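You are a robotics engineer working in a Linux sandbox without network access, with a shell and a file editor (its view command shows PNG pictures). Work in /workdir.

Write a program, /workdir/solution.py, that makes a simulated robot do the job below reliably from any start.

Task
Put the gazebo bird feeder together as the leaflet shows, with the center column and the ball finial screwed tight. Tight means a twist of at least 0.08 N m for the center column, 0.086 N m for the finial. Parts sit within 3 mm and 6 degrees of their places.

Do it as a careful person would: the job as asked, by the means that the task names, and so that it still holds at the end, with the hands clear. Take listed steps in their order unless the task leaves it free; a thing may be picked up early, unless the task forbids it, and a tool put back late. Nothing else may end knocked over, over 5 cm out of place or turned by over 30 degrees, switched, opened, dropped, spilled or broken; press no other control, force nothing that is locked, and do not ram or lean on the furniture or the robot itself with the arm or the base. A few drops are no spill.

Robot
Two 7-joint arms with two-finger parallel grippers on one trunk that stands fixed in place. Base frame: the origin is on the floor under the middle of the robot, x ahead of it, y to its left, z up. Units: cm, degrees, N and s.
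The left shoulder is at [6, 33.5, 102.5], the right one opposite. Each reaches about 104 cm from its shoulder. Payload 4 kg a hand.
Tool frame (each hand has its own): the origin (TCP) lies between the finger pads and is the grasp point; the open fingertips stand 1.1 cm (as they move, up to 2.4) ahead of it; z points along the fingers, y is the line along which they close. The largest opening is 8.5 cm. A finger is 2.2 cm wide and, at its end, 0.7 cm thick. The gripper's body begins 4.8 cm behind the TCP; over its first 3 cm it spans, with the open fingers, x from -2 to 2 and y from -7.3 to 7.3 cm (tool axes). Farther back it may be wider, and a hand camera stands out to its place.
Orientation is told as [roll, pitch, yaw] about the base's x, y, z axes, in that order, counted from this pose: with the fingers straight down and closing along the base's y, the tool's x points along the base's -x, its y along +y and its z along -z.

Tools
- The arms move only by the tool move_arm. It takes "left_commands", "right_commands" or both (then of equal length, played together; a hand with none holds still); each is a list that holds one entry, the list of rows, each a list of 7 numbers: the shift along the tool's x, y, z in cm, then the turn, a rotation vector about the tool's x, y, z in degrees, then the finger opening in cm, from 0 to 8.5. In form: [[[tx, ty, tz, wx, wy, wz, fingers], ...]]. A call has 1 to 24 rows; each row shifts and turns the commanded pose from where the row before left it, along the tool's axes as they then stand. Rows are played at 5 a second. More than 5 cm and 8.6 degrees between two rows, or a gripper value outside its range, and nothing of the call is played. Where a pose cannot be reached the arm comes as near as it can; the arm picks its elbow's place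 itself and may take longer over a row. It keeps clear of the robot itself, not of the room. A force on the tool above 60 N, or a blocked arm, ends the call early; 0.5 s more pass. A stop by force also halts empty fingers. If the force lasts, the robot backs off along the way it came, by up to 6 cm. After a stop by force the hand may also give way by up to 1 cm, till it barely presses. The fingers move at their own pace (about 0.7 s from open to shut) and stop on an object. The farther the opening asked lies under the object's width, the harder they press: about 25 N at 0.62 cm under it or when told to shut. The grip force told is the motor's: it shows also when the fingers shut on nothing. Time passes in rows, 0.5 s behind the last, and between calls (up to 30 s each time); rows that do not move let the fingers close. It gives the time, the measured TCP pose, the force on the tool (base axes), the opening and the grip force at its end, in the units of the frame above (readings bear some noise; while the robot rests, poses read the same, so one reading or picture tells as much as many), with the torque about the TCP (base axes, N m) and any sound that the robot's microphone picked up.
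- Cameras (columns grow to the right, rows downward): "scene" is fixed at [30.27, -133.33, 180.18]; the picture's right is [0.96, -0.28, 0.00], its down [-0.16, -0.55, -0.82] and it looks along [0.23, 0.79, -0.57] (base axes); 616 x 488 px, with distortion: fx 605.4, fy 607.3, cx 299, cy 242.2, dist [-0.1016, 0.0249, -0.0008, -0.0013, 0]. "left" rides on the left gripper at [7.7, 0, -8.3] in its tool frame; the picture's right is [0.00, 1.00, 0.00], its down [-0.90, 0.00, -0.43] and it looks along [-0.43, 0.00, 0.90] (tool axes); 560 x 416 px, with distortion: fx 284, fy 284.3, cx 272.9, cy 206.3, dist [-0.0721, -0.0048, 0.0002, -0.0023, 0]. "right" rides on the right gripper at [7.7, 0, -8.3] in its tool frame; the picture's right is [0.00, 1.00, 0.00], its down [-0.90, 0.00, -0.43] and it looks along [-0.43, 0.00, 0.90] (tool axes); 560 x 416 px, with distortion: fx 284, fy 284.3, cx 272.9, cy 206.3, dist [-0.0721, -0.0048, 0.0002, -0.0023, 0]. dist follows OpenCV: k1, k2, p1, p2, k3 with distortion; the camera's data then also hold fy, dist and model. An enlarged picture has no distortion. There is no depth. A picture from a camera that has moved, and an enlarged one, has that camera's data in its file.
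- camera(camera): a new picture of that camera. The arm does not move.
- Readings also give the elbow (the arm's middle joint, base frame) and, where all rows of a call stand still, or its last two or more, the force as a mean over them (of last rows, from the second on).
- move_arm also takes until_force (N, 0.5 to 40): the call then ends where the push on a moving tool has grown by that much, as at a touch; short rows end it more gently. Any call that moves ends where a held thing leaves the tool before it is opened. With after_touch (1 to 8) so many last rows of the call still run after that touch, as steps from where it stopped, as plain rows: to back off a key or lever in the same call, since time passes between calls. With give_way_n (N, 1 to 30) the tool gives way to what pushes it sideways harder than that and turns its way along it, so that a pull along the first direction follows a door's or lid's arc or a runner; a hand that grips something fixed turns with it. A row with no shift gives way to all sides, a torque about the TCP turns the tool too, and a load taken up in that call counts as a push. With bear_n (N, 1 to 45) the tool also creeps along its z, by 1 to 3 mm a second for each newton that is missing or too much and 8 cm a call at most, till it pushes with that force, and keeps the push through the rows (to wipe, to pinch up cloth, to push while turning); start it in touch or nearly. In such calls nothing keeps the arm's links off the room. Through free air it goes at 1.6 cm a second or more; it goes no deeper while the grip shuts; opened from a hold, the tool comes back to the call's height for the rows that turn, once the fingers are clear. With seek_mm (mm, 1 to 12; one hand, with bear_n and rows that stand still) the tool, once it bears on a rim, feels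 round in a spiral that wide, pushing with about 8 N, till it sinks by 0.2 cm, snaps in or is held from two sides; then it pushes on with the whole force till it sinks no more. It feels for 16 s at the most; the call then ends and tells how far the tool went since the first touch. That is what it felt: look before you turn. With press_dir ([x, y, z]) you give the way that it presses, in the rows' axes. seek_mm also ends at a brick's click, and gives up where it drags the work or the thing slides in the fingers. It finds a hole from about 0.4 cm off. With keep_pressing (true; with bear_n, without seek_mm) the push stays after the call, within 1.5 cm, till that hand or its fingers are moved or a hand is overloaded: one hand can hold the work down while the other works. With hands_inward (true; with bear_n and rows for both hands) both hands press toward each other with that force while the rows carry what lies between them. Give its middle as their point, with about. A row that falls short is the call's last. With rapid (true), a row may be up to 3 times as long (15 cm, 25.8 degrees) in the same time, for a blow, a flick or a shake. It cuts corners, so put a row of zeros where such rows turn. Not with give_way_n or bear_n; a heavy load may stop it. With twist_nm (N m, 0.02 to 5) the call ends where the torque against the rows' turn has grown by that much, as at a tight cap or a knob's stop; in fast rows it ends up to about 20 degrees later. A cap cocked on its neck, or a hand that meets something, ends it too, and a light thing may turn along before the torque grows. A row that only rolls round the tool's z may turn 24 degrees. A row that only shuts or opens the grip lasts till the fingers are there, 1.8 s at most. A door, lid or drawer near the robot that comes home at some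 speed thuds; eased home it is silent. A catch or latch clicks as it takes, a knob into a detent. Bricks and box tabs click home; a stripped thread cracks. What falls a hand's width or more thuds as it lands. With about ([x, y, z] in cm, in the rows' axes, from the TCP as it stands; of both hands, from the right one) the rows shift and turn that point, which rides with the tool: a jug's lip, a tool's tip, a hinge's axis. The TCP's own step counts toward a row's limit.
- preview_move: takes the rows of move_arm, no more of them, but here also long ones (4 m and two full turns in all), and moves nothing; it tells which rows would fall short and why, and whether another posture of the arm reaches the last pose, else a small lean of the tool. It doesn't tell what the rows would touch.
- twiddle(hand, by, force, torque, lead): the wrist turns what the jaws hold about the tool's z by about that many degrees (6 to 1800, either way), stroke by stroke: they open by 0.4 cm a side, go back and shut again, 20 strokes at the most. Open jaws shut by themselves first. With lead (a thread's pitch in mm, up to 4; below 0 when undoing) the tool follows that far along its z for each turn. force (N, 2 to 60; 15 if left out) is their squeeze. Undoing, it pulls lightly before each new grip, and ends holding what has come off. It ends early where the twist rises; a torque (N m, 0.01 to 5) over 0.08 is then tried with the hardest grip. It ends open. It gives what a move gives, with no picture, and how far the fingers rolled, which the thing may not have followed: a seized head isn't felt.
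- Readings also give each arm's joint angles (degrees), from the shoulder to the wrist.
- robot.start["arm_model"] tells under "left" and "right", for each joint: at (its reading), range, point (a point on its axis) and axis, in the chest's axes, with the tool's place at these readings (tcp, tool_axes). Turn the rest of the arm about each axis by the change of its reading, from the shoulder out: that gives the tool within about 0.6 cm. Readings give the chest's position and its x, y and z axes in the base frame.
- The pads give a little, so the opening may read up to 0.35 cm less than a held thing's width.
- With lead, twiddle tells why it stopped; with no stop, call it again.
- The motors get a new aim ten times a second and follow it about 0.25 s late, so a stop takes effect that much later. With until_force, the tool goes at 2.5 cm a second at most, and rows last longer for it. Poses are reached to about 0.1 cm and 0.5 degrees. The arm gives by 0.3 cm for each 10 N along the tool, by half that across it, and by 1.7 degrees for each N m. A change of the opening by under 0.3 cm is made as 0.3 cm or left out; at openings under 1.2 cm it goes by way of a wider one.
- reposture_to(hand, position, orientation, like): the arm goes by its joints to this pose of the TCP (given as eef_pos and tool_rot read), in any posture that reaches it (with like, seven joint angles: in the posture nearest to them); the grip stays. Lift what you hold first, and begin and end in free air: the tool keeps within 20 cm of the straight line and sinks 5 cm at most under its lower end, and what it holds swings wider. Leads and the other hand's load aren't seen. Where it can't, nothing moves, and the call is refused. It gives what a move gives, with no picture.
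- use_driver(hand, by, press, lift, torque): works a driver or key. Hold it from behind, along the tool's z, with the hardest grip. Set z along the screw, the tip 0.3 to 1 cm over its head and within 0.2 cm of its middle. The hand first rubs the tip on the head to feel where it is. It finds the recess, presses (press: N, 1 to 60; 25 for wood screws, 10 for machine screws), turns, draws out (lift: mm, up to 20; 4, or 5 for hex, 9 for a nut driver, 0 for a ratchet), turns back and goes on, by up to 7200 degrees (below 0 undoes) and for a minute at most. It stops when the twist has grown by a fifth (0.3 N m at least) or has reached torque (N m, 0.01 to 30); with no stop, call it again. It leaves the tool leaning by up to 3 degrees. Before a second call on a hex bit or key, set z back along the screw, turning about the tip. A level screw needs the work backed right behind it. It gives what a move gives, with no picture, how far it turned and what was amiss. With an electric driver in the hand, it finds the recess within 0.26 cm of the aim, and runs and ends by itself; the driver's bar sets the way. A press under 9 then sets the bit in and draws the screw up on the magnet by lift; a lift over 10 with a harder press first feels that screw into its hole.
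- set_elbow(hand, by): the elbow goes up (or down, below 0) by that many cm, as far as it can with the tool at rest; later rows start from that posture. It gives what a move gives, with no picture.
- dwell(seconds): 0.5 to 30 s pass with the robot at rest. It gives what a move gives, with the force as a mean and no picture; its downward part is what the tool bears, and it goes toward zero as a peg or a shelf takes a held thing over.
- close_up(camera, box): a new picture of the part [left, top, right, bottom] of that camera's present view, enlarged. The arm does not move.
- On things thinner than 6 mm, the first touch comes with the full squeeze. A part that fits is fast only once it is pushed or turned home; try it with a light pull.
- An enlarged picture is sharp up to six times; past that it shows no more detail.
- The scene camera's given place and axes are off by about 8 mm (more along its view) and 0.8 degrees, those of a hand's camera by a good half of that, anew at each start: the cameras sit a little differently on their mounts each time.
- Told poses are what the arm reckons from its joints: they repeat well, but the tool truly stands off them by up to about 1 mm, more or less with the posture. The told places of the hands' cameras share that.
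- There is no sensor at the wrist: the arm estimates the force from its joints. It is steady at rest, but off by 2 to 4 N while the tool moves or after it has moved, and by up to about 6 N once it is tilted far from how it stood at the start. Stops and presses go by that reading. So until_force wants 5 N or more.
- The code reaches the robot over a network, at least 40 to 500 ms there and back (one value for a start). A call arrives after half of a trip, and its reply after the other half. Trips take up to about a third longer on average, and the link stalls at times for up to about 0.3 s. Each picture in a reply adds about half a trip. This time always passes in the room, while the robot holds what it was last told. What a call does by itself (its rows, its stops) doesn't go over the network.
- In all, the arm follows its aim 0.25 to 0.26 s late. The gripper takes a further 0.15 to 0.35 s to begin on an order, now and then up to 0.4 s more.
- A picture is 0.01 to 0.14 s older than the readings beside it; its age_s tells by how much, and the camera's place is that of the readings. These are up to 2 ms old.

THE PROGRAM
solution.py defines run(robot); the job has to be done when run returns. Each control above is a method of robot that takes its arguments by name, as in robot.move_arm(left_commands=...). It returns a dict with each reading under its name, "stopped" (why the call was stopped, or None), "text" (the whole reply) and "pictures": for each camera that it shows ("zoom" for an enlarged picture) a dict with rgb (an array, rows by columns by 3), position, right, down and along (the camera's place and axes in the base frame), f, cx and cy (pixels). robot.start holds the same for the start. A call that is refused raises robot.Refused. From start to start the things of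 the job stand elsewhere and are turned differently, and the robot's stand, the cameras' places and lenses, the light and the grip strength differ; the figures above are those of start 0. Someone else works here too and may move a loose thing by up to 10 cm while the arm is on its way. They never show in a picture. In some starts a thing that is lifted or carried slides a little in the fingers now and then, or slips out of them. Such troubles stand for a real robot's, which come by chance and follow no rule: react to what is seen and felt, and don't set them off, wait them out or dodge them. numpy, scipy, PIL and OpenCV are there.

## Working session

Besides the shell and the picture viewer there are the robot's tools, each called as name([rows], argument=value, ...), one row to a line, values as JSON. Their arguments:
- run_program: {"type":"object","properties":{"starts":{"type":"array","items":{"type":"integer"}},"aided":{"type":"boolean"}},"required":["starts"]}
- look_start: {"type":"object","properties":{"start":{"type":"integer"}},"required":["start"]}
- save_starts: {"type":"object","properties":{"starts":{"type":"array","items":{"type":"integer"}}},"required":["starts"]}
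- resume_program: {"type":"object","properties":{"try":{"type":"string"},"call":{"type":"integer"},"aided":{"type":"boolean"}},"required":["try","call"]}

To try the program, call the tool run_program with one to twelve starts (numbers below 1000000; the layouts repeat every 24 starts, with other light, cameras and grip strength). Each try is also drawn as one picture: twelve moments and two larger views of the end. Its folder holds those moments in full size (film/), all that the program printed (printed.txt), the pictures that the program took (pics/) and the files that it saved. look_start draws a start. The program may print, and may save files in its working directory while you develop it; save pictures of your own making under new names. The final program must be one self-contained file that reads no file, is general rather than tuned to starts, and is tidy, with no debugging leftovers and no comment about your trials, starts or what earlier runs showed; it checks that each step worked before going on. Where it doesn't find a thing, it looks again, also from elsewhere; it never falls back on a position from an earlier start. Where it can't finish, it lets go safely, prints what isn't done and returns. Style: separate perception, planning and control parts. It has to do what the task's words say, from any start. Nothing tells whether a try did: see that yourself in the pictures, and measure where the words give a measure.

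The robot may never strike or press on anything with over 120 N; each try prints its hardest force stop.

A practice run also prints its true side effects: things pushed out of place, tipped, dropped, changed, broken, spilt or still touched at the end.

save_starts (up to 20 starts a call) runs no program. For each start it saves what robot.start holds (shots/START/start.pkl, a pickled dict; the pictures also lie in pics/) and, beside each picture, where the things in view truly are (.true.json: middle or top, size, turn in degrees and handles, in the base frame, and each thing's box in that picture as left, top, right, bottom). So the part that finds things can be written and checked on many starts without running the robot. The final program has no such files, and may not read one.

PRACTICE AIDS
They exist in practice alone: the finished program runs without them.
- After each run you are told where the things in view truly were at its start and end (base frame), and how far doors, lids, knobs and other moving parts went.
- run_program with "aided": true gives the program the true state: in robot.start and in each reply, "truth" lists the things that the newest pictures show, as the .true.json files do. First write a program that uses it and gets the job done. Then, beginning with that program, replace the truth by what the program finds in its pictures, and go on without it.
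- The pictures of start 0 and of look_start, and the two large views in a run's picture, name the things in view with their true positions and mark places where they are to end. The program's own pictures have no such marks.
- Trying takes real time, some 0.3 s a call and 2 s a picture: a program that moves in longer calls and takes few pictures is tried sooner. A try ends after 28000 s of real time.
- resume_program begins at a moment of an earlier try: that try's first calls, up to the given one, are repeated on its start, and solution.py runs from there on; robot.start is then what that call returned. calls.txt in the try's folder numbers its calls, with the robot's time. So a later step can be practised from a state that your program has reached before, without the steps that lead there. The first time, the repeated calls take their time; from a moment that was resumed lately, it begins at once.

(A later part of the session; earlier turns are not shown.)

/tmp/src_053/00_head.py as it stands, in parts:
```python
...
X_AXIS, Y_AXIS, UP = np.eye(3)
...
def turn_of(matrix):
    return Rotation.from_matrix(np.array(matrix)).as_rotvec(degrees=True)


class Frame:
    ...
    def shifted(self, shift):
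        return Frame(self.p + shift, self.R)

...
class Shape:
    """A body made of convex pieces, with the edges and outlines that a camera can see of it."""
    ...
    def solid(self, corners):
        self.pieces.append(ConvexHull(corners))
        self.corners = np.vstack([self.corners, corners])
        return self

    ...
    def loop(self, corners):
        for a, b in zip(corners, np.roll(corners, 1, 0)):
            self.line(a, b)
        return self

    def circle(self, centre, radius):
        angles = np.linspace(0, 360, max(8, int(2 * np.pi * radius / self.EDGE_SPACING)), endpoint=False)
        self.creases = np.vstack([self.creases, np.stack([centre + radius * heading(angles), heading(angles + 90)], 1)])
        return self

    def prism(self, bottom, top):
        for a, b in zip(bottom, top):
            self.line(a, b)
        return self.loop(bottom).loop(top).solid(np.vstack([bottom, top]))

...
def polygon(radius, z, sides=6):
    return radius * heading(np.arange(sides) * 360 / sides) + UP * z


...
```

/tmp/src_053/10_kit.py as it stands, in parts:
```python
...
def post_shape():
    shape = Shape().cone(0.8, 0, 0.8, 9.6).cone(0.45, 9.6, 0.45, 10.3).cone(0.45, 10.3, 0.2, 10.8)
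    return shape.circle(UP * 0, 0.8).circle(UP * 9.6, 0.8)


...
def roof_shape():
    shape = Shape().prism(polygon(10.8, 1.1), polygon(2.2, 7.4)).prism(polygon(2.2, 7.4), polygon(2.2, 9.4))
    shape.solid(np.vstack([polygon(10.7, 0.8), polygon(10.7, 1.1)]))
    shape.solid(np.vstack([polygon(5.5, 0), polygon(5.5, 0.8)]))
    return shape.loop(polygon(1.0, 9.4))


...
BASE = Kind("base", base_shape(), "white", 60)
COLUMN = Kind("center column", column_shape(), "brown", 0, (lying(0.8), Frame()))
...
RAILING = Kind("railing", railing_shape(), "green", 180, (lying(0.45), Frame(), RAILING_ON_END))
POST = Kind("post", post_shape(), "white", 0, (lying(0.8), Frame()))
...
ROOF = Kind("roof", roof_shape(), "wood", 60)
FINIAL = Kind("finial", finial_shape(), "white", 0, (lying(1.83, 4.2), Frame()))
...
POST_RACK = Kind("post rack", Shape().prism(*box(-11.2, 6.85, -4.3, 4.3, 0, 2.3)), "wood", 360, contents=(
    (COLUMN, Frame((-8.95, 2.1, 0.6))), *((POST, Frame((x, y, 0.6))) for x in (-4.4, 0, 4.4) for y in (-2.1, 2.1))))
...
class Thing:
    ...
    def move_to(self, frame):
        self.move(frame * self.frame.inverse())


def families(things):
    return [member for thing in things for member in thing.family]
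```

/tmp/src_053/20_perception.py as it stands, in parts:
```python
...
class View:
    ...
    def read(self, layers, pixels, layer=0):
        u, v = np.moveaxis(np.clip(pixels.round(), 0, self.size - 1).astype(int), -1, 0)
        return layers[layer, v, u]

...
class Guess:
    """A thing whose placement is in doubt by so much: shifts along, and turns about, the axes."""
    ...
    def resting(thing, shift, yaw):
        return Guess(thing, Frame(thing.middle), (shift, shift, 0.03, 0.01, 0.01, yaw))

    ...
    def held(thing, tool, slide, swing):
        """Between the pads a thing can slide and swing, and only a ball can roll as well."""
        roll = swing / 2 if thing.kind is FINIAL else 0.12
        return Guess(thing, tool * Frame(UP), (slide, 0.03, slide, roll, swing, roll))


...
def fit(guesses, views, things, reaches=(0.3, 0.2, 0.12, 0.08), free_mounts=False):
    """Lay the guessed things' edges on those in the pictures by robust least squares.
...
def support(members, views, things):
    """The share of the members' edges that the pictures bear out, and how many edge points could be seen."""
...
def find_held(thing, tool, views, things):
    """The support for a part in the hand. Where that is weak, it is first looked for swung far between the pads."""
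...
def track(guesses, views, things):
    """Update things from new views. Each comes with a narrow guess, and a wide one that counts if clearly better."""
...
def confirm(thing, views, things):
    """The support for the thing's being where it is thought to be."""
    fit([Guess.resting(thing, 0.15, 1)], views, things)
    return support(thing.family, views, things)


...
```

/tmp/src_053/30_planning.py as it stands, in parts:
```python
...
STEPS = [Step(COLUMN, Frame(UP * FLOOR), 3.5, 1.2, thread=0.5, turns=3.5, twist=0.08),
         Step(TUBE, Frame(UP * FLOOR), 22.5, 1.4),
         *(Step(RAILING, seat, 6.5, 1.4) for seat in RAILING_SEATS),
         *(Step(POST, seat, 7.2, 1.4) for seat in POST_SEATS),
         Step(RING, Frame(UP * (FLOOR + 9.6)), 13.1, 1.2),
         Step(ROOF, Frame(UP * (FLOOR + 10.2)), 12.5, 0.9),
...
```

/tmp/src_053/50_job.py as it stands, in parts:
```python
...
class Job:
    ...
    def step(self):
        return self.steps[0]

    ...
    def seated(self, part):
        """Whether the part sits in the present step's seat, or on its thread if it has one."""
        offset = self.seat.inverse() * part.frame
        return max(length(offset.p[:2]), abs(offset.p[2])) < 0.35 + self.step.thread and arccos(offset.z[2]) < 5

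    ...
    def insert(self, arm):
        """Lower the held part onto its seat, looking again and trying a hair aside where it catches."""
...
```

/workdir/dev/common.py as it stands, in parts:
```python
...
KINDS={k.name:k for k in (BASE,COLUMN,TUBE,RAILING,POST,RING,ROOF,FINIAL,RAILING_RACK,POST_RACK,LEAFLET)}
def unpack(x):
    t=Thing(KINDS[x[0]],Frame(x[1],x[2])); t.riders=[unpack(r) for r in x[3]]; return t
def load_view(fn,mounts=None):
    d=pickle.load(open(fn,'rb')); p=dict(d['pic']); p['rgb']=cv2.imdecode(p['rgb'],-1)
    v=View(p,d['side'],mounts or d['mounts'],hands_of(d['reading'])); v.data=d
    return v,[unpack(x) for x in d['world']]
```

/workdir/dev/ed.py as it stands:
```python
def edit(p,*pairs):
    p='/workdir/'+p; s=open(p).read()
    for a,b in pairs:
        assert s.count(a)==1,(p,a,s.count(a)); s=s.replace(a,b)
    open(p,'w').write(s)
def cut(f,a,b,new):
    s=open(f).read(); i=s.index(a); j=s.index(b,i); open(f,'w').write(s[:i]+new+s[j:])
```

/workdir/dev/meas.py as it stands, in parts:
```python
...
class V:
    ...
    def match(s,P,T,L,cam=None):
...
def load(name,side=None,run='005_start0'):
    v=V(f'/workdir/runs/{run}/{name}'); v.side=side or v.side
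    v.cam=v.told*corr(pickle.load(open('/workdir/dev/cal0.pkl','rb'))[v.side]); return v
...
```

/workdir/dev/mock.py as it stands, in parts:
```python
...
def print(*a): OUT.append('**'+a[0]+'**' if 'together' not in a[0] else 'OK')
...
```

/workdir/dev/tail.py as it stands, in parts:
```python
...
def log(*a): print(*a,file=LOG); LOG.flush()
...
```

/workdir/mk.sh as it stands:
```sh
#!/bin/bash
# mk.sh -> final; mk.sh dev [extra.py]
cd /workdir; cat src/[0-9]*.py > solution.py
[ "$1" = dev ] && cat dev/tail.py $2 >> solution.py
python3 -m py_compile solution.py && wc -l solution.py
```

View /workdir/m1.png

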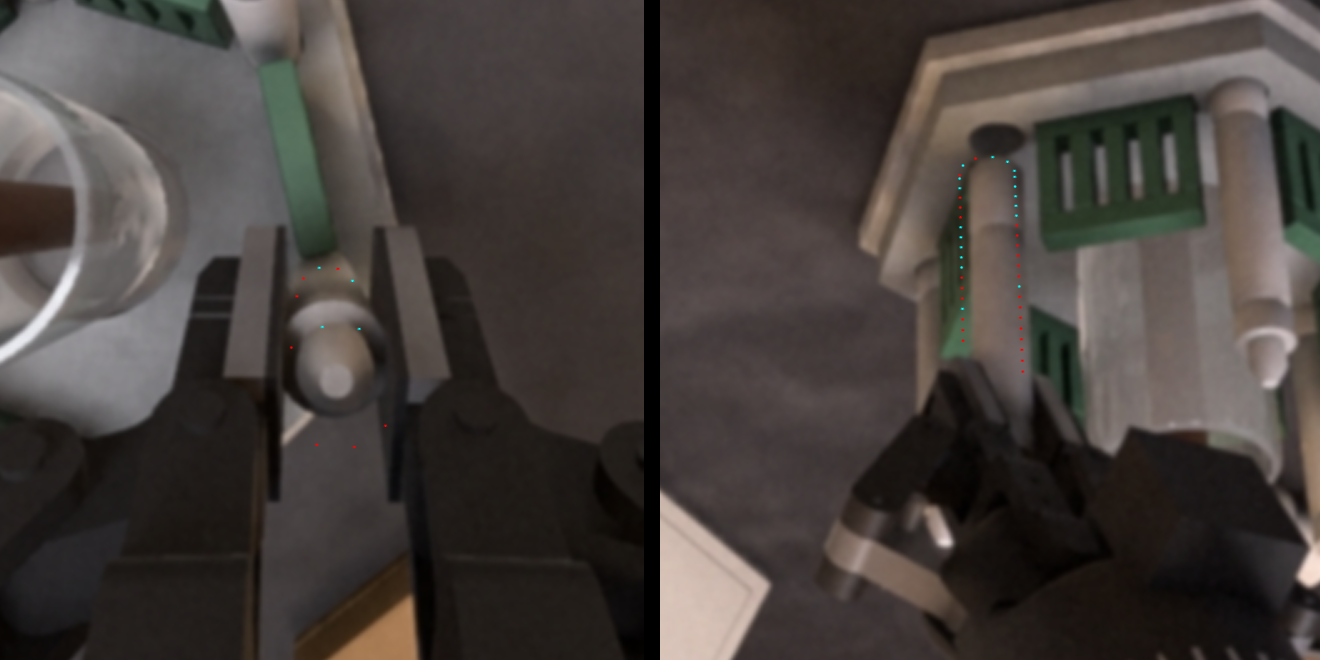

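```bash
cd /workdir; cat > dev/t_post.py <<'E'
exec(open('/workdir/dev/common.py').read())
import re
def case(run,a,b,verbose=True):
    (v1,w),(v2,_)=[load_view(f'/workdir/runs/{run}/v{n:04d}.pkl') for n in (a,b)]
    v2.mounts=v1.mounts; views=[v1,v2]; things=families(w)
    post=[t for t in w if t.kind is POST][-1]; base=next(t for t in w if t.kind is BASE); tool=v1.hands[0].frame; f0=post.frame
    track([(Guess.resting(base,.15,1),Guess.resting(base,.8,12)),(Guess.held(post,tool,.06,.6),Guess.held(post,tool,.5,6))],views,things)
    s1=['%.2f/%d'%support([post],[v],things) for v in views]
    find_held(post,tool,views,things)
    return (post.frame.p-f0.p),turn_of(post.frame.R@f0.R.T),s1,['%.2f/%d'%support([post],[v],things) for v in views]
cases=[('054_start176',690,691),('054_start176',721,722),('054_start176',725,726),('054_start176',731,732),('054_start176',737,738)]
for run in ('054_start176','054_start174','053_start164','053_start171'):
    L=open(f'/workdir/runs/{run}/log.txt').read().split('\n')
    c=[(run,int(L[i-3].split()[0]),int(L[i-2].split()[0])) for i,l in enumerate(L) if l.startswith('  track post [') and L[i-4].startswith('# insert') and 'look' in L[i-3] and 'look' in L[i-2]]
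    cases+=c[1:4:2]
for variant in (0,1):
    if variant:
        POST.shape.circle(UP*10.3,.45).circle(UP*10.8,.2).circle(UP*9.6,.45)
    print('variant',variant)
    for c in cases: print(c,*case(*c))
E
python3 dev/t_post.py | cut -c1-170
```

```text
variant 0
('054_start176', 690, 691) [-0.84 -0.71  0.66] [-1.23  1.55  0.05] ['0.80/10', '0.43/42'] ['0.47/15', '0.89/53']
('054_start176', 721, 722) [ 0.17  0.06 -0.03] [ 0.51 -0.73  0.01] ['0.60/10', '0.91/43'] ['0.60/10', '0.91/43']
('054_start176', 725, 726) [ 0.05  0.03 -0.  ] [ 0.28 -0.34 -0.  ] ['0.50/10', '0.95/43'] ['0.50/10', '0.95/43']
('054_start176', 731, 732) [0.   0.01 0.  ] [ 0.01  0.04 -0.  ] ['0.50/10', '0.98/43'] ['0.50/10', '0.98/43']
('054_start176', 737, 738) [-0.04 -0.03 -0.01] [-0.09  0.12  0.  ] ['0.40/10', '0.98/44'] ['0.40/10', '0.98/44']
('054_start176', 582, 583) [-0.03  0.07  0.04] [0.47 0.11 0.  ] ['0.89/45', '0.93/45'] ['0.89/45', '0.93/45']
('054_start176', 635, 636) [-0.04  0.08  0.06] [0.06 0.01 0.  ] ['0.90/49', '0.81/48'] ['0.90/49', '0.81/48']
('054_start174', 468, 469) [-0.04  0.02  0.02] [0.06 0.17 0.  ] ['0.98/46', '0.88/42'] ['0.98/46', '0.88/42']
('054_start174', 521, 522) [-0.06 -0.    0.  ] [-0.03  0.19  0.  ] ['0.84/38', '0.79/48'] ['0.84/38', '0.79/48']
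('053_start164', 529, 530) [-0.05  0.08  0.02] [ 0.15  0.2  -0.  ] ['0.93/46', '0.97/40'] ['0.93/46', '0.97/40']
('053_start164', 580, 581) [-0.03  0.09  0.03] [ 0.33 -0.01  0.  ] ['0.93/45', '0.85/53'] ['0.93/45', '0.85/53']
('053_start171', 634, 635) [-0.01  0.05  0.03] [ 0.08  0.03 -0.  ] ['1.00/10', '1.00/56'] ['1.00/10', '1.00/56']
('053_start171', 683, 684) [-0.05  0.09 -0.02] [0.34 0.18 0.  ] ['0.96/47', '0.96/55'] ['0.96/47', '0.96/55']
variant 1
('054_start176', 690, 691) [-0.11  0.01  0.01] [-0.24  0.44 -0.  ] ['0.87/31', '0.95/43'] ['0.87/31', '0.95/43']
('054_start176', 721, 722) [ 0.4   0.37 -0.31] [ 0.99 -1.29 -0.01] ['0.94/31', '0.93/43'] ['0.94/31', '0.93/43']
('054_start176', 725, 726) [ 0.19  0.28 -0.51] [ 0.46 -0.57  0.03] ['0.81/31', '0.87/45'] ['0.81/31', '0.87/45']
('054_start176', 731, 732) [ 0.16  0.33 -0.25] [ 0.33 -0.17  0.  ] ['0.90/30', '0.98/43'] ['0.90/30', '0.98/43']
('054_start176', 737, 738) [ 0.07  0.19 -0.22] [-0.21  0.19  0.06] ['0.84/31', '0.98/43'] ['0.84/31', '0.98/43']
('054_start176', 582, 583) [-0.04  0.07  0.05] [0.56 0.16 0.  ] ['0.72/65', '0.78/55'] ['0.72/65', '0.78/55']
('054_start176', 635, 636) [-0.03  0.08  0.05] [0.02 0.01 0.  ] ['0.86/69', '0.84/50'] ['0.86/69', '0.84/50']
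('054_start174', 468, 469) [-0.04  0.02  0.  ] [0.07 0.24 0.  ] ['0.88/66', '0.90/42'] ['0.88/66', '0.90/42']
('054_start174', 521, 522) [-0.07 -0.01  0.  ] [-0.06  0.25  0.  ] ['0.93/59', '0.79/48'] ['0.93/59', '0.79/48']
('053_start164', 529, 530) [-0.06  0.08  0.01] [ 0.2  0.3 -0. ] ['0.86/66', '0.97/40'] ['0.86/66', '0.97/40']
('053_start164', 580, 581) [-0.03  0.09  0.02] [ 0.36 -0.03  0.  ] ['0.85/65', '0.77/73'] ['0.85/65', '0.77/73']
('053_start171', 634, 635) [-0.    0.06  0.01] [ 0.11  0.07 -0.  ] ['0.94/31', '0.91/69'] ['0.94/31', '0.91/69']
('053_start171', 683, 684) [-0.05  0.08 -0.02] [0.39 0.2  0.  ] ['0.87/67', '0.92/59'] ['0.87/67', '0.92/59']
```

```bash
cd /workdir; cat dev/t_fall.py | cut -c1-220; ls dev/falls | head; python3 -c "
import json,collections
for b in ('025','026'): print(collections.Counter(d['kind'] for d in json.load(open(f'/workdir/dev/drops_{b}.json'))))"
cat > /tmp/t2.py <<'E'
exec(open('/workdir/dev/common.py').read())
for variant in (0,1):
    if variant: POST.shape.circle(UP*10.3,.45).circle(UP*10.8,.2).circle(UP*9.6,.45)
    out=[]
    for d in sorted(glob.glob('/workdir/runs/054_*')):
        st=pickle.load(open(sorted(glob.glob(d+'/s0*.pkl'))[0],'rb')); w=[unpack(x) for x in st['world']]
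        views=[load_view(f,st['mounts'])[0] for f in sorted(glob.glob(d+'/v0*.pkl'))[:6]]
        out.append(confirm(next(t for t in w if t.kind is POST_RACK),views,families(w))[0])
    print(np.round(out,2))
E
python3 /tmp/t2.py
```

```text
exec(open('/workdir/dev/common.py').read())
import json
from multiprocessing import Pool
B=sys.argv[1]; D=json.load(open('/workdir/dev/drops_%s.json'%B))
def case(i):
    d=D[i]; run='/workdir/runs/'+d['run']; s=pickle.load(open(f"{run}/s{d['rec']:04d}.pkl",'rb'))
    loose=[unpack(x) for x in s['world']]; part=families(loose)[s['part']]; loose.remove(part)
    views=[load_view(f'{run}/v{n:04d}.pkl',s['mounts'])[0] for n in d['views'][:int(os.environ.get('NV',6))]]
    return d,s,loose,part,views
def one(i):
    try: d,s,loose,part,views=case(i)
    except Exception as e: return f'{i} skip'
    t0=time.time(); things=families(loose)
    for t in loose: confirm(t,views,things)
    start=part.frame; base=next(t for t in things if t.kind is BASE); share=find_fallen(part,start,[Frame(*s['origin']),base.frame*STEPS[s['steps'][0]].seat],views,things)
    m=part.frame.p+part.frame.z*part.kind.shape.corners[:,2].max()/2
    c=[x for v in views for x in v.data['truth'] or [] if x['name']==TRUE.get(part.kind.name)]; e=''
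    if c: x=min(c,key=lambda x:length(x['centre']-m)); e=f"err {length(m-x['centre']):.2f} tt {x['tilt']}"
    pickle.dump((np.array(part.frame.p),np.array(part.frame.R)),open(f'/tmp/fall_{B}_{i}.pkl','wb'))
    n=[support([part],[v],things)[1] for v in views]; ims=[]
    for k in np.argsort(n)[::-1][:2]:
        v=views[k]; overlay([v],[part],things,f'/tmp/o{i}.png',scale=1); u=v.project(m)[0].ravel(); r=max(70,np.ptp(v.project(part.skin)[0],axis=0).max()*.6)
        ims.append(np.array(Image.open(f'/tmp/o{i}.png').crop((u[0]-r,u[1]-r,u[0]+r,u[1]+r)).resize((200,200),Image.BICUBIC)))
    im=np.hstack(ims); cv2.putText(im,str(i),(3,15),0,.5,(255,255,0),2); Image.fromarray(im).save(f'/tmp/fall_{i}.png')
    return f"{i} {part.kind.name[:4]} {m.round(1) if not e else ''} tilt {arccos(part.frame.z[2]):.0f} sup {share:.2f}/{sum(n)} like {likeness(part.kind,part.frame[None],start,[v.without(things) for v in views],things,.1
if __name__=='__main__':
    ids=[int(a) for a in sys.argv[2:]] or [i for i,d in enumerate(D) if len(d['views'])>=6]
    with Pool(min(4,os.cpu_count())) as p:
        for r in p.imap(one,ids): print(r,flush=True)
fall_025_0.pkl
fall_025_1.pkl
fall_025_10.pkl
fall_025_11.pkl
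fall_025_12.pkl
fall_025_13.pkl
fall_025_14.pkl
fall_025_16.pkl
fall_025_17.pkl
fall_025_18.pkl
Counter({'railing': 11, 'post': 9, 'center column': 6, 'seed tube': 6, 'eave ring': 4, 'roof': 4, 'finial': 4})
Counter({'railing': 12, 'post': 10, 'center column': 6, 'seed tube': 6, 'eave ring': 3, 'roof': 3, 'finial': 1})
[0.71 0.82 0.76 0.72 0.76 0.74 0.65 0.74]
[0.66 0.75 0.72 0.7  0.7  0.71 0.64 0.71]
```

```bash
cd /workdir; ids=$(python3 -c "
import json
print(*[i for i,d in enumerate(json.load(open('/workdir/dev/drops_026.json'))) if d['kind']=='post' and len(d['views'])>=6])"); echo $ids; python3 dev/t_fall.py 026 $ids | cut -c1-110
python3 - <<'E'
import sys; sys.path.insert(0,'dev')
from ed import *
edit('src/10_kit.py',('''    return shape.circle(UP * 0, 0.8).circle(UP * 9.6, 0.8)
''','''    for z, radius in ((0, 0.8), (9.6, 0.8), (9.6, 0.45), (10.3, 0.45), (10.8, 0.2)):
        shape.circle(UP * z, radius)
    return shape
'''))
E
echo; python3 dev/t_fall.py 026 $ids | cut -c1-110
```

```text
4 5 13 14 19 20 27 28 39 40
4 post  tilt 89 sup 0.64/364 like 1.73 err 0.26 tt 90
5 post  tilt 89 sup 0.31/388 like 0.88 err 0.15 tt 90
13 post  tilt 90 sup 0.74/398 like 2.26 err 0.17 tt 90
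14 post  tilt 23 sup 0.26/324 like 0.49 err 3.07 tt 0
19 post  tilt 89 sup 0.83/454 like 2.46 err 0.06 tt 90
20 post  tilt 8 sup 0.56/76 like 1.71 err 0.74 tt 8
27 post  tilt 2 sup 0.46/135 like 0.84 err 0.27 tt 0
28 post  tilt 0 sup 0.73/333 like 1.94 err 0.12 tt 0
39 post  tilt 3 sup 0.87/119 like 1.99 err 1.07 tt 0
40 post  tilt 39 sup 0.13/257 like 0.14 err 20.16 tt 0

4 post  tilt 92 sup 0.55/388 like 1.47 err 0.91 tt 90
5 post  tilt 90 sup 0.29/503 like 0.90 err 1.25 tt 90
13 post  tilt 90 sup 0.67/481 like 2.06 err 0.18 tt 90
14 post  tilt 18 sup 0.16/420 like 0.45 err 4.75 tt 0
19 post  tilt 89 sup 0.76/540 like 2.19 err 0.04 tt 90
20 post  tilt 4 sup 0.60/192 like 1.65 err 0.45 tt 8
27 post  tilt 0 sup 0.38/210 like 0.79 err 0.15 tt 0
28 post  tilt 0 sup 0.68/445 like 1.77 err 0.13 tt 0
39 post  tilt 2 sup 0.76/177 like 1.81 err 0.45 tt 0
40 post  tilt 129 sup 0.19/306 like 0.44 err 18.22 tt 0
```

```bash
cd /workdir; python3 - <<'E'
import sys; sys.path.insert(0,'dev')
from ed import *
edit('src/10_kit.py',('(9.6, 0.8), (9.6, 0.45), (10.3, 0.45)','(9.6, 0.8), (10.3, 0.45)'))
E
sed -i 's/for variant in (0,1):/for variant in (0,):/' dev/t_post.py; python3 dev/t_post.py | cut -c1-150 | head -8; python3 dev/t_fall.py 026 4 5 13 19 20 27 28 39 | cut -c1-110
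```

```text
variant 0
('054_start176', 690, 691) [-0.12 -0.    0.02] [-0.37  0.58 -0.  ] ['0.77/26', '0.95/43'] ['0.77/26', '0.95/43']
('054_start176', 721, 722) [ 0.43  0.43 -0.35] [ 1.36 -1.5   0.04] ['1.00/26', '0.93/43'] ['1.00/26', '0.93/43']
('054_start176', 725, 726) [ 0.25  0.34 -0.58] [ 0.97 -0.93  0.02] ['0.88/25', '0.87/45'] ['0.88/25', '0.87/45']
('054_start176', 731, 732) [ 0.16  0.31 -0.25] [ 0.31 -0.14  0.06] ['0.84/25', '0.98/43'] ['0.84/25', '0.98/43']
('054_start176', 737, 738) [ 0.13  0.3  -0.3 ] [ 0.45 -0.19 -0.17] ['0.85/26', '0.95/43'] ['0.85/26', '0.95/43']
('054_start176', 582, 583) [-0.04  0.07  0.05] [0.53 0.15 0.  ] ['0.77/60', '0.85/52'] ['0.77/60', '0.85/52']
('054_start176', 635, 636) [-0.03  0.08  0.05] [ 0.03 -0.01  0.  ] ['0.81/64', '0.84/49'] ['0.81/64', '0.84/49']
4 post  tilt 92 sup 0.58/387 like 1.50 err 0.94 tt 90
5 post  tilt 90 sup 0.28/435 like 0.79 err 0.19 tt 90
13 post  tilt 90 sup 0.70/462 like 2.01 err 0.18 tt 90
19 post  tilt 89 sup 0.77/531 like 2.31 err 0.05 tt 90
20 post  tilt 5 sup 0.65/184 like 1.67 err 0.40 tt 8
27 post  tilt 0 sup 0.38/197 like 0.85 err 0.15 tt 0
28 post  tilt 0 sup 0.67/418 like 1.79 err 0.13 tt 0
39 post  tilt 2 sup 0.78/155 like 1.77 err 1.12 tt 0
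```

```bash
cd /workdir; cat > dev/t_insp.py <<'E'
exec(open('/workdir/dev/common.py').read())
import collections
R=collections.defaultdict(list)
def case(run,ns,kind,dz):
    vw=[load_view(f'/workdir/runs/{run}/v{n:04d}.pkl') for n in ns]; views=[v for v,_ in vw]; w=vw[-1][1]
    for v in views: v.mounts=views[0].mounts
    things=families(w); base=next(t for t in w if t.kind is BASE); part=[t for t in w if t.kind is kind][-1]
    track([(Guess.resting(base,.15,1),Guess.resting(base,.8,12))],views,things)
    seat=base.frame*STEPS[len(base.riders)].seat; part.move_to(seat.shifted(UP*dz))
    track([(Guess(part,part.frame,(.06,.06,.3,.4,.4,1)),Guess(part,part.frame,(.2,.2,.6,3,3,3)))],views,things)
    return part.frame.p[2]-seat.p[2]
print([round(case('054_start176',(346,347),RAILING,dz),2) for dz in (0,0,.24,.24,-.5)])
for run in ('054_start174','053_start164'):
    L=open(f'/workdir/runs/{run}/log.txt').read().split('\n')
    for i,l in enumerate(L):
        if l.startswith('# inspect'):
            ns=[int(x.split()[0]) for x in L[i+1:i+5] if ' look ' in x]; name=next(x for x in L[i:] if 'INSPECT' in x).split('INSPECT ')[1].split(' [')[0]
            if KINDS[name] not in (COLUMN,FINIAL): R[name].append([case(run,ns,KINDS[name],dz) for dz in (0,.25,-.5)])
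for k,v in R.items(): print(k,np.round(v,2).T)
E
python3 dev/t_insp.py
```

```text
[np.float64(0.35), np.float64(0.34), np.float64(0.36), np.float64(0.36), np.float64(0.34)]
seed tube [[0.11 0.11]
 [0.12 0.11]
 [0.11 0.12]]
railing [[ 0.03 -0.14  0.04  0.04  0.05 -0.08 -0.01 -0.   -0.   -0.02  0.08 -0.03]
 [ 0.06 -0.11  0.07  0.05  0.06 -0.05  0.    0.    0.01 -0.01  0.09 -0.01]
 [ 0.05 -0.05  0.01  0.05 -0.26 -0.13  0.   -0.8  -0.05 -0.01  0.11 -0.13]]
post [[ 0.07  0.01  0.05  0.02  0.11  0.11  0.08  0.09  0.04 -0.    0.09  0.08]
 [ 0.08  0.02  0.06  0.05  0.16  0.12  0.09  0.1   0.06  0.02  0.11  0.1 ]
 [ 0.09  0.02  0.05 -0.4   0.21  0.11  0.09  0.11 -0.19 -0.33  0.1   0.09]]
eave ring [[ 0.    0.02]
 [ 0.    0.02]
 [-0.    0.02]]
roof [[0.15 0.14]
 [0.19 0.19]
 [0.17 0.14]]
```

```bash
cd /workdir; python3 - <<'E'
import re,glob,numpy as np,collections
T=collections.defaultdict(list); N=collections.Counter()
for f in sorted(glob.glob('/workdir/runs/05[034]*/log.txt')+glob.glob('/workdir/runs/04[0-8]*/log.txt')):
    L=open(f).read().split('\n')
    for i,l in enumerate(L):
        m=re.match(r"  TRY ([a-z ]+) \[(.*?)\].* (True|False)",l)
        if m and 'look' not in L[i-1] and re.match(r'\d+ +[lr] \d+r',L[i-1]):
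            z=float(m[2].split()[2]); N[m[1],m[3]]+=1
            if m[3]=='True':
                ins=next((x for x in L[i:i+14] if 'INSPECT' in x),None)
                T[m[1]].append((z,float(ins.split('[')[1].split(']')[0].split(',')[2]) if ins else np.nan,'FORCE' in L[i-1]))
print(dict(N))
for k,v in T.items():
    v=np.array(v); print(k,len(v),'try z',np.percentile(v[:,0],[0,5,50,95,100]).round(2),'insp',np.nanpercentile(v[:,1],[0,5,50,95,99,100]).round(2),'force',v[:,2].mean().round(2))
E
```

```text
{('center column', 'True'): 27, ('seed tube', 'True'): 27, ('railing', 'True'): 162, ('post', 'True'): 162, ('eave ring', 'True'): 27, ('roof', 'True'): 27, ('finial', 'False'): 5, ('finial', 'True'): 27, ('post', 'False'): 19, ('railing', 'False'): 25, ('seed tube', 'False'): 2}
center column 27 try z [0.44 0.51 0.54 0.59 0.64] insp [0.35 0.4  0.49 0.58 0.59 0.59] force 1.0
seed tube 27 try z [0.01 0.02 0.06 0.12 0.12] insp [0.02 0.03 0.05 0.11 0.11 0.11] force 0.44
railing 162 try z [-0.08 -0.03  0.04  0.22  0.33] insp [-0.22 -0.12 -0.01  0.1   0.24  0.34] force 0.43
post 162 try z [-0.04  0.03  0.11  0.16  0.32] insp [-0.1  -0.04  0.06  0.15  0.17  0.18] force 0.41
eave ring 27 try z [-0.04 -0.02  0.05  0.12  0.17] insp [-0.03 -0.03  0.    0.04  0.05  0.05] force 0.33
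roof 27 try z [0.09 0.12 0.2  0.31 0.35] insp [0.1  0.12 0.19 0.29 0.33 0.34] force 0.89
finial 27 try z [0.53 0.55 0.61 0.67 0.71] insp [0.49 0.53 0.56 0.61 0.64 0.64] force 1.0
```

```bash
cd /workdir; cat > dev/t_roof.py <<'E'
exec(open('/workdir/dev/common.py').read())
from multiprocessing import Pool
C=[]
for d in sorted(glob.glob('/workdir/runs/05[34]_*'))[::2]:
    L=open(d+'/log.txt').read().split('\n'); k=next(i for i,l in enumerate(L) if 'INSPECT roof' in l); i=max(j for j in range(k) if L[j].startswith('# inspect'))
    C.append((d,[int(x.split()[0]) for x in L[i+1:k] if ' look ' in x]))
def shape(r0,z0,r1,z1,z2):
    s=Shape().prism(polygon(r0,z0),polygon(r1,z1)).prism(polygon(2.2,z1),polygon(2.2,z2))
    s.solid(np.vstack([polygon(10.7,0.8),polygon(10.7,1.1)])); s.solid(np.vstack([polygon(5.5,0),polygon(5.5,0.8)]))
    return s.loop(polygon(1.0,z2))
def one(P):
    ROOF.shape=shape(*P); out=[]
    for d,ns in C:
        vw=[load_view(f'{d}/v{n:04d}.pkl') for n in ns]; views=[v for v,_ in vw]; w=vw[-1][1]
        for v in views: v.mounts=views[0].mounts
        things=families(w); base=next(t for t in w if t.kind is BASE); part=[t for t in w if t.kind is ROOF][-1]
        track([(Guess.resting(base,.15,1),Guess.resting(base,.8,12))],views,things)
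        seat=base.frame*STEPS[len(base.riders)].seat; part.move_to(seat.shifted(UP*.1))
        fit([Guess(part,part.frame,(.06,.06,.3,.4,.4,1))],views,things)
        out.append((part.frame.p[2]-seat.p[2],support([part],views,things)[0]))
    return P,np.mean(out,0),np.std(out,0)
with Pool(2) as p:
    for r in p.imap(one,[(10.8,1.1,2.2,7.4,9.4),(10.8,1.25,2.2,7.55,9.4),(10.8,1.3,2.2,7.6,9.4),(10.8,1.3,2.2,7.4,9.4),(10.9,1.2,2.2,7.55,9.4),(10.9,1.3,2.2,7.6,9.4),(10.8,1.25,2.2,7.55,9.55),(10.7,1.3,2.2,7.6,9.4)]): print(*r,flush=True)
E
python3 dev/t_roof.py
```

```text
(10.8, 1.1, 2.2, 7.4, 9.4) [0.2  0.84] [0.04 0.02]
(10.8, 1.25, 2.2, 7.55, 9.4) [0.08 0.9 ] [0.04 0.03]
(10.8, 1.3, 2.2, 7.6, 9.4) [0.05 0.9 ] [0.04 0.03]
(10.8, 1.3, 2.2, 7.4, 9.4) [0.05 0.92] [0.04 0.02]
(10.9, 1.2, 2.2, 7.55, 9.4) [-0.03  0.88] [0.03 0.02]
(10.9, 1.3, 2.2, 7.6, 9.4) [-0.1   0.87] [0.03 0.02]
(10.8, 1.25, 2.2, 7.55, 9.55) [0.08 0.84] [0.04 0.03]
(10.7, 1.3, 2.2, 7.6, 9.4) [0.18 0.89] [0.07 0.03]
```

```bash
cd /workdir; python3 - <<'E'
import re,glob,numpy as np,collections,sys
T=collections.defaultdict(list)
for f in sorted(glob.glob('/workdir/runs/05[034]*/log.txt')+glob.glob('/workdir/runs/04[0-8]*/log.txt')):
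    for l in open(f):
        m=re.match(r"  INSPECT ([a-z ]+) \[(.*?)\] \[(.*?)\]",l)
        if m: T[m[1]].append((np.hypot(*eval(m[2])[:2]),np.hypot(*map(float,m[3].split()[:2]))))
        m=re.match(r"  TRY ([a-z ]+) \[(.*?)\].* True",l)
        if m: T['try '+m[1]].append((np.hypot(*map(float,m[2].split()[:2])),0))
for k,v in T.items(): print(k,len(v),np.percentile(v,[50,99,100],axis=0).T.round(2).tolist())
sys.path.insert(0,'dev')
from ed import *
edit('src/10_kit.py',('prism(polygon(10.8, 1.1), polygon(2.2, 7.4))','prism(polygon(10.8, 1.3), polygon(2.2, 7.4))'),('polygon(10.7, 0.8), polygon(10.7, 1.1)','polygon(10.7, 0.8), polygon(10.7, 1.3)'))
edit('src/50_job.py',('< 0.35 + self.step.thread','< 0.27 + self.step.thread'))
E
sed -n '/# insert/,/# screw/p' runs/05[34]_*/log.txt | grep "TRY finial" | head -30 | cut -c1-80 | awk '{print $5,$6,$NF}' | tr '\n' ';'
```

```text
try center column 27 [[0.06, 0.14, 0.15], [0.0, 0.0, 0.0]]
center column 138 [[0.03, 0.1, 0.12], [0.14, 0.51, 0.61]]
try seed tube 27 [[0.05, 0.1, 0.1], [0.0, 0.0, 0.0]]
seed tube 27 [[0.04, 0.09, 0.09], [0.22, 0.54, 0.54]]
try railing 162 [[0.04, 0.1, 0.11], [0.0, 0.0, 0.0]]
railing 162 [[0.04, 0.14, 0.23], [0.22, 0.6, 0.61]]
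try post 162 [[0.04, 0.11, 0.13], [0.0, 0.0, 0.0]]
post 162 [[0.03, 0.08, 0.09], [0.14, 0.4, 0.45]]
try eave ring 27 [[0.08, 0.13, 0.14], [0.0, 0.0, 0.0]]
eave ring 27 [[0.05, 0.07, 0.07], [0.1, 0.36, 0.41]]
try roof 27 [[0.05, 0.13, 0.13], [0.0, 0.0, 0.0]]
roof 27 [[0.05, 0.17, 0.19], [0.22, 0.7, 0.73]]
try finial 27 [[0.07, 0.19, 0.21], [0.0, 0.0, 0.0]]
finial 186 [[0.07, 0.14, 0.15], [0.22, 0.73, 0.86]]
0.6 ] True;0.98] -0.5 False;0.59] -0.4 True;-0.01 0.63] True;-0.03 0.63] True;-0. 1. False;0.62] -29.9 True;0.68] 15.0 True;-0.05 0.58] True;0.54] 29.9 True;0.58] -29.9 True;0.61] -14.8 True;1.2 ] False;1.17] -0.1 False;0.53] 0.1 True;0.65] 29.9 True;0.64] -0.3 True;0.58] 0.2 True;-0.01 0.56] True;0.58] 29.8 True;
```

```bash
cd /workdir; rm -rf /tmp/src_055; cp -r src /tmp/src_055; ./mk.sh dev
```

```text
2262 solution.py
```

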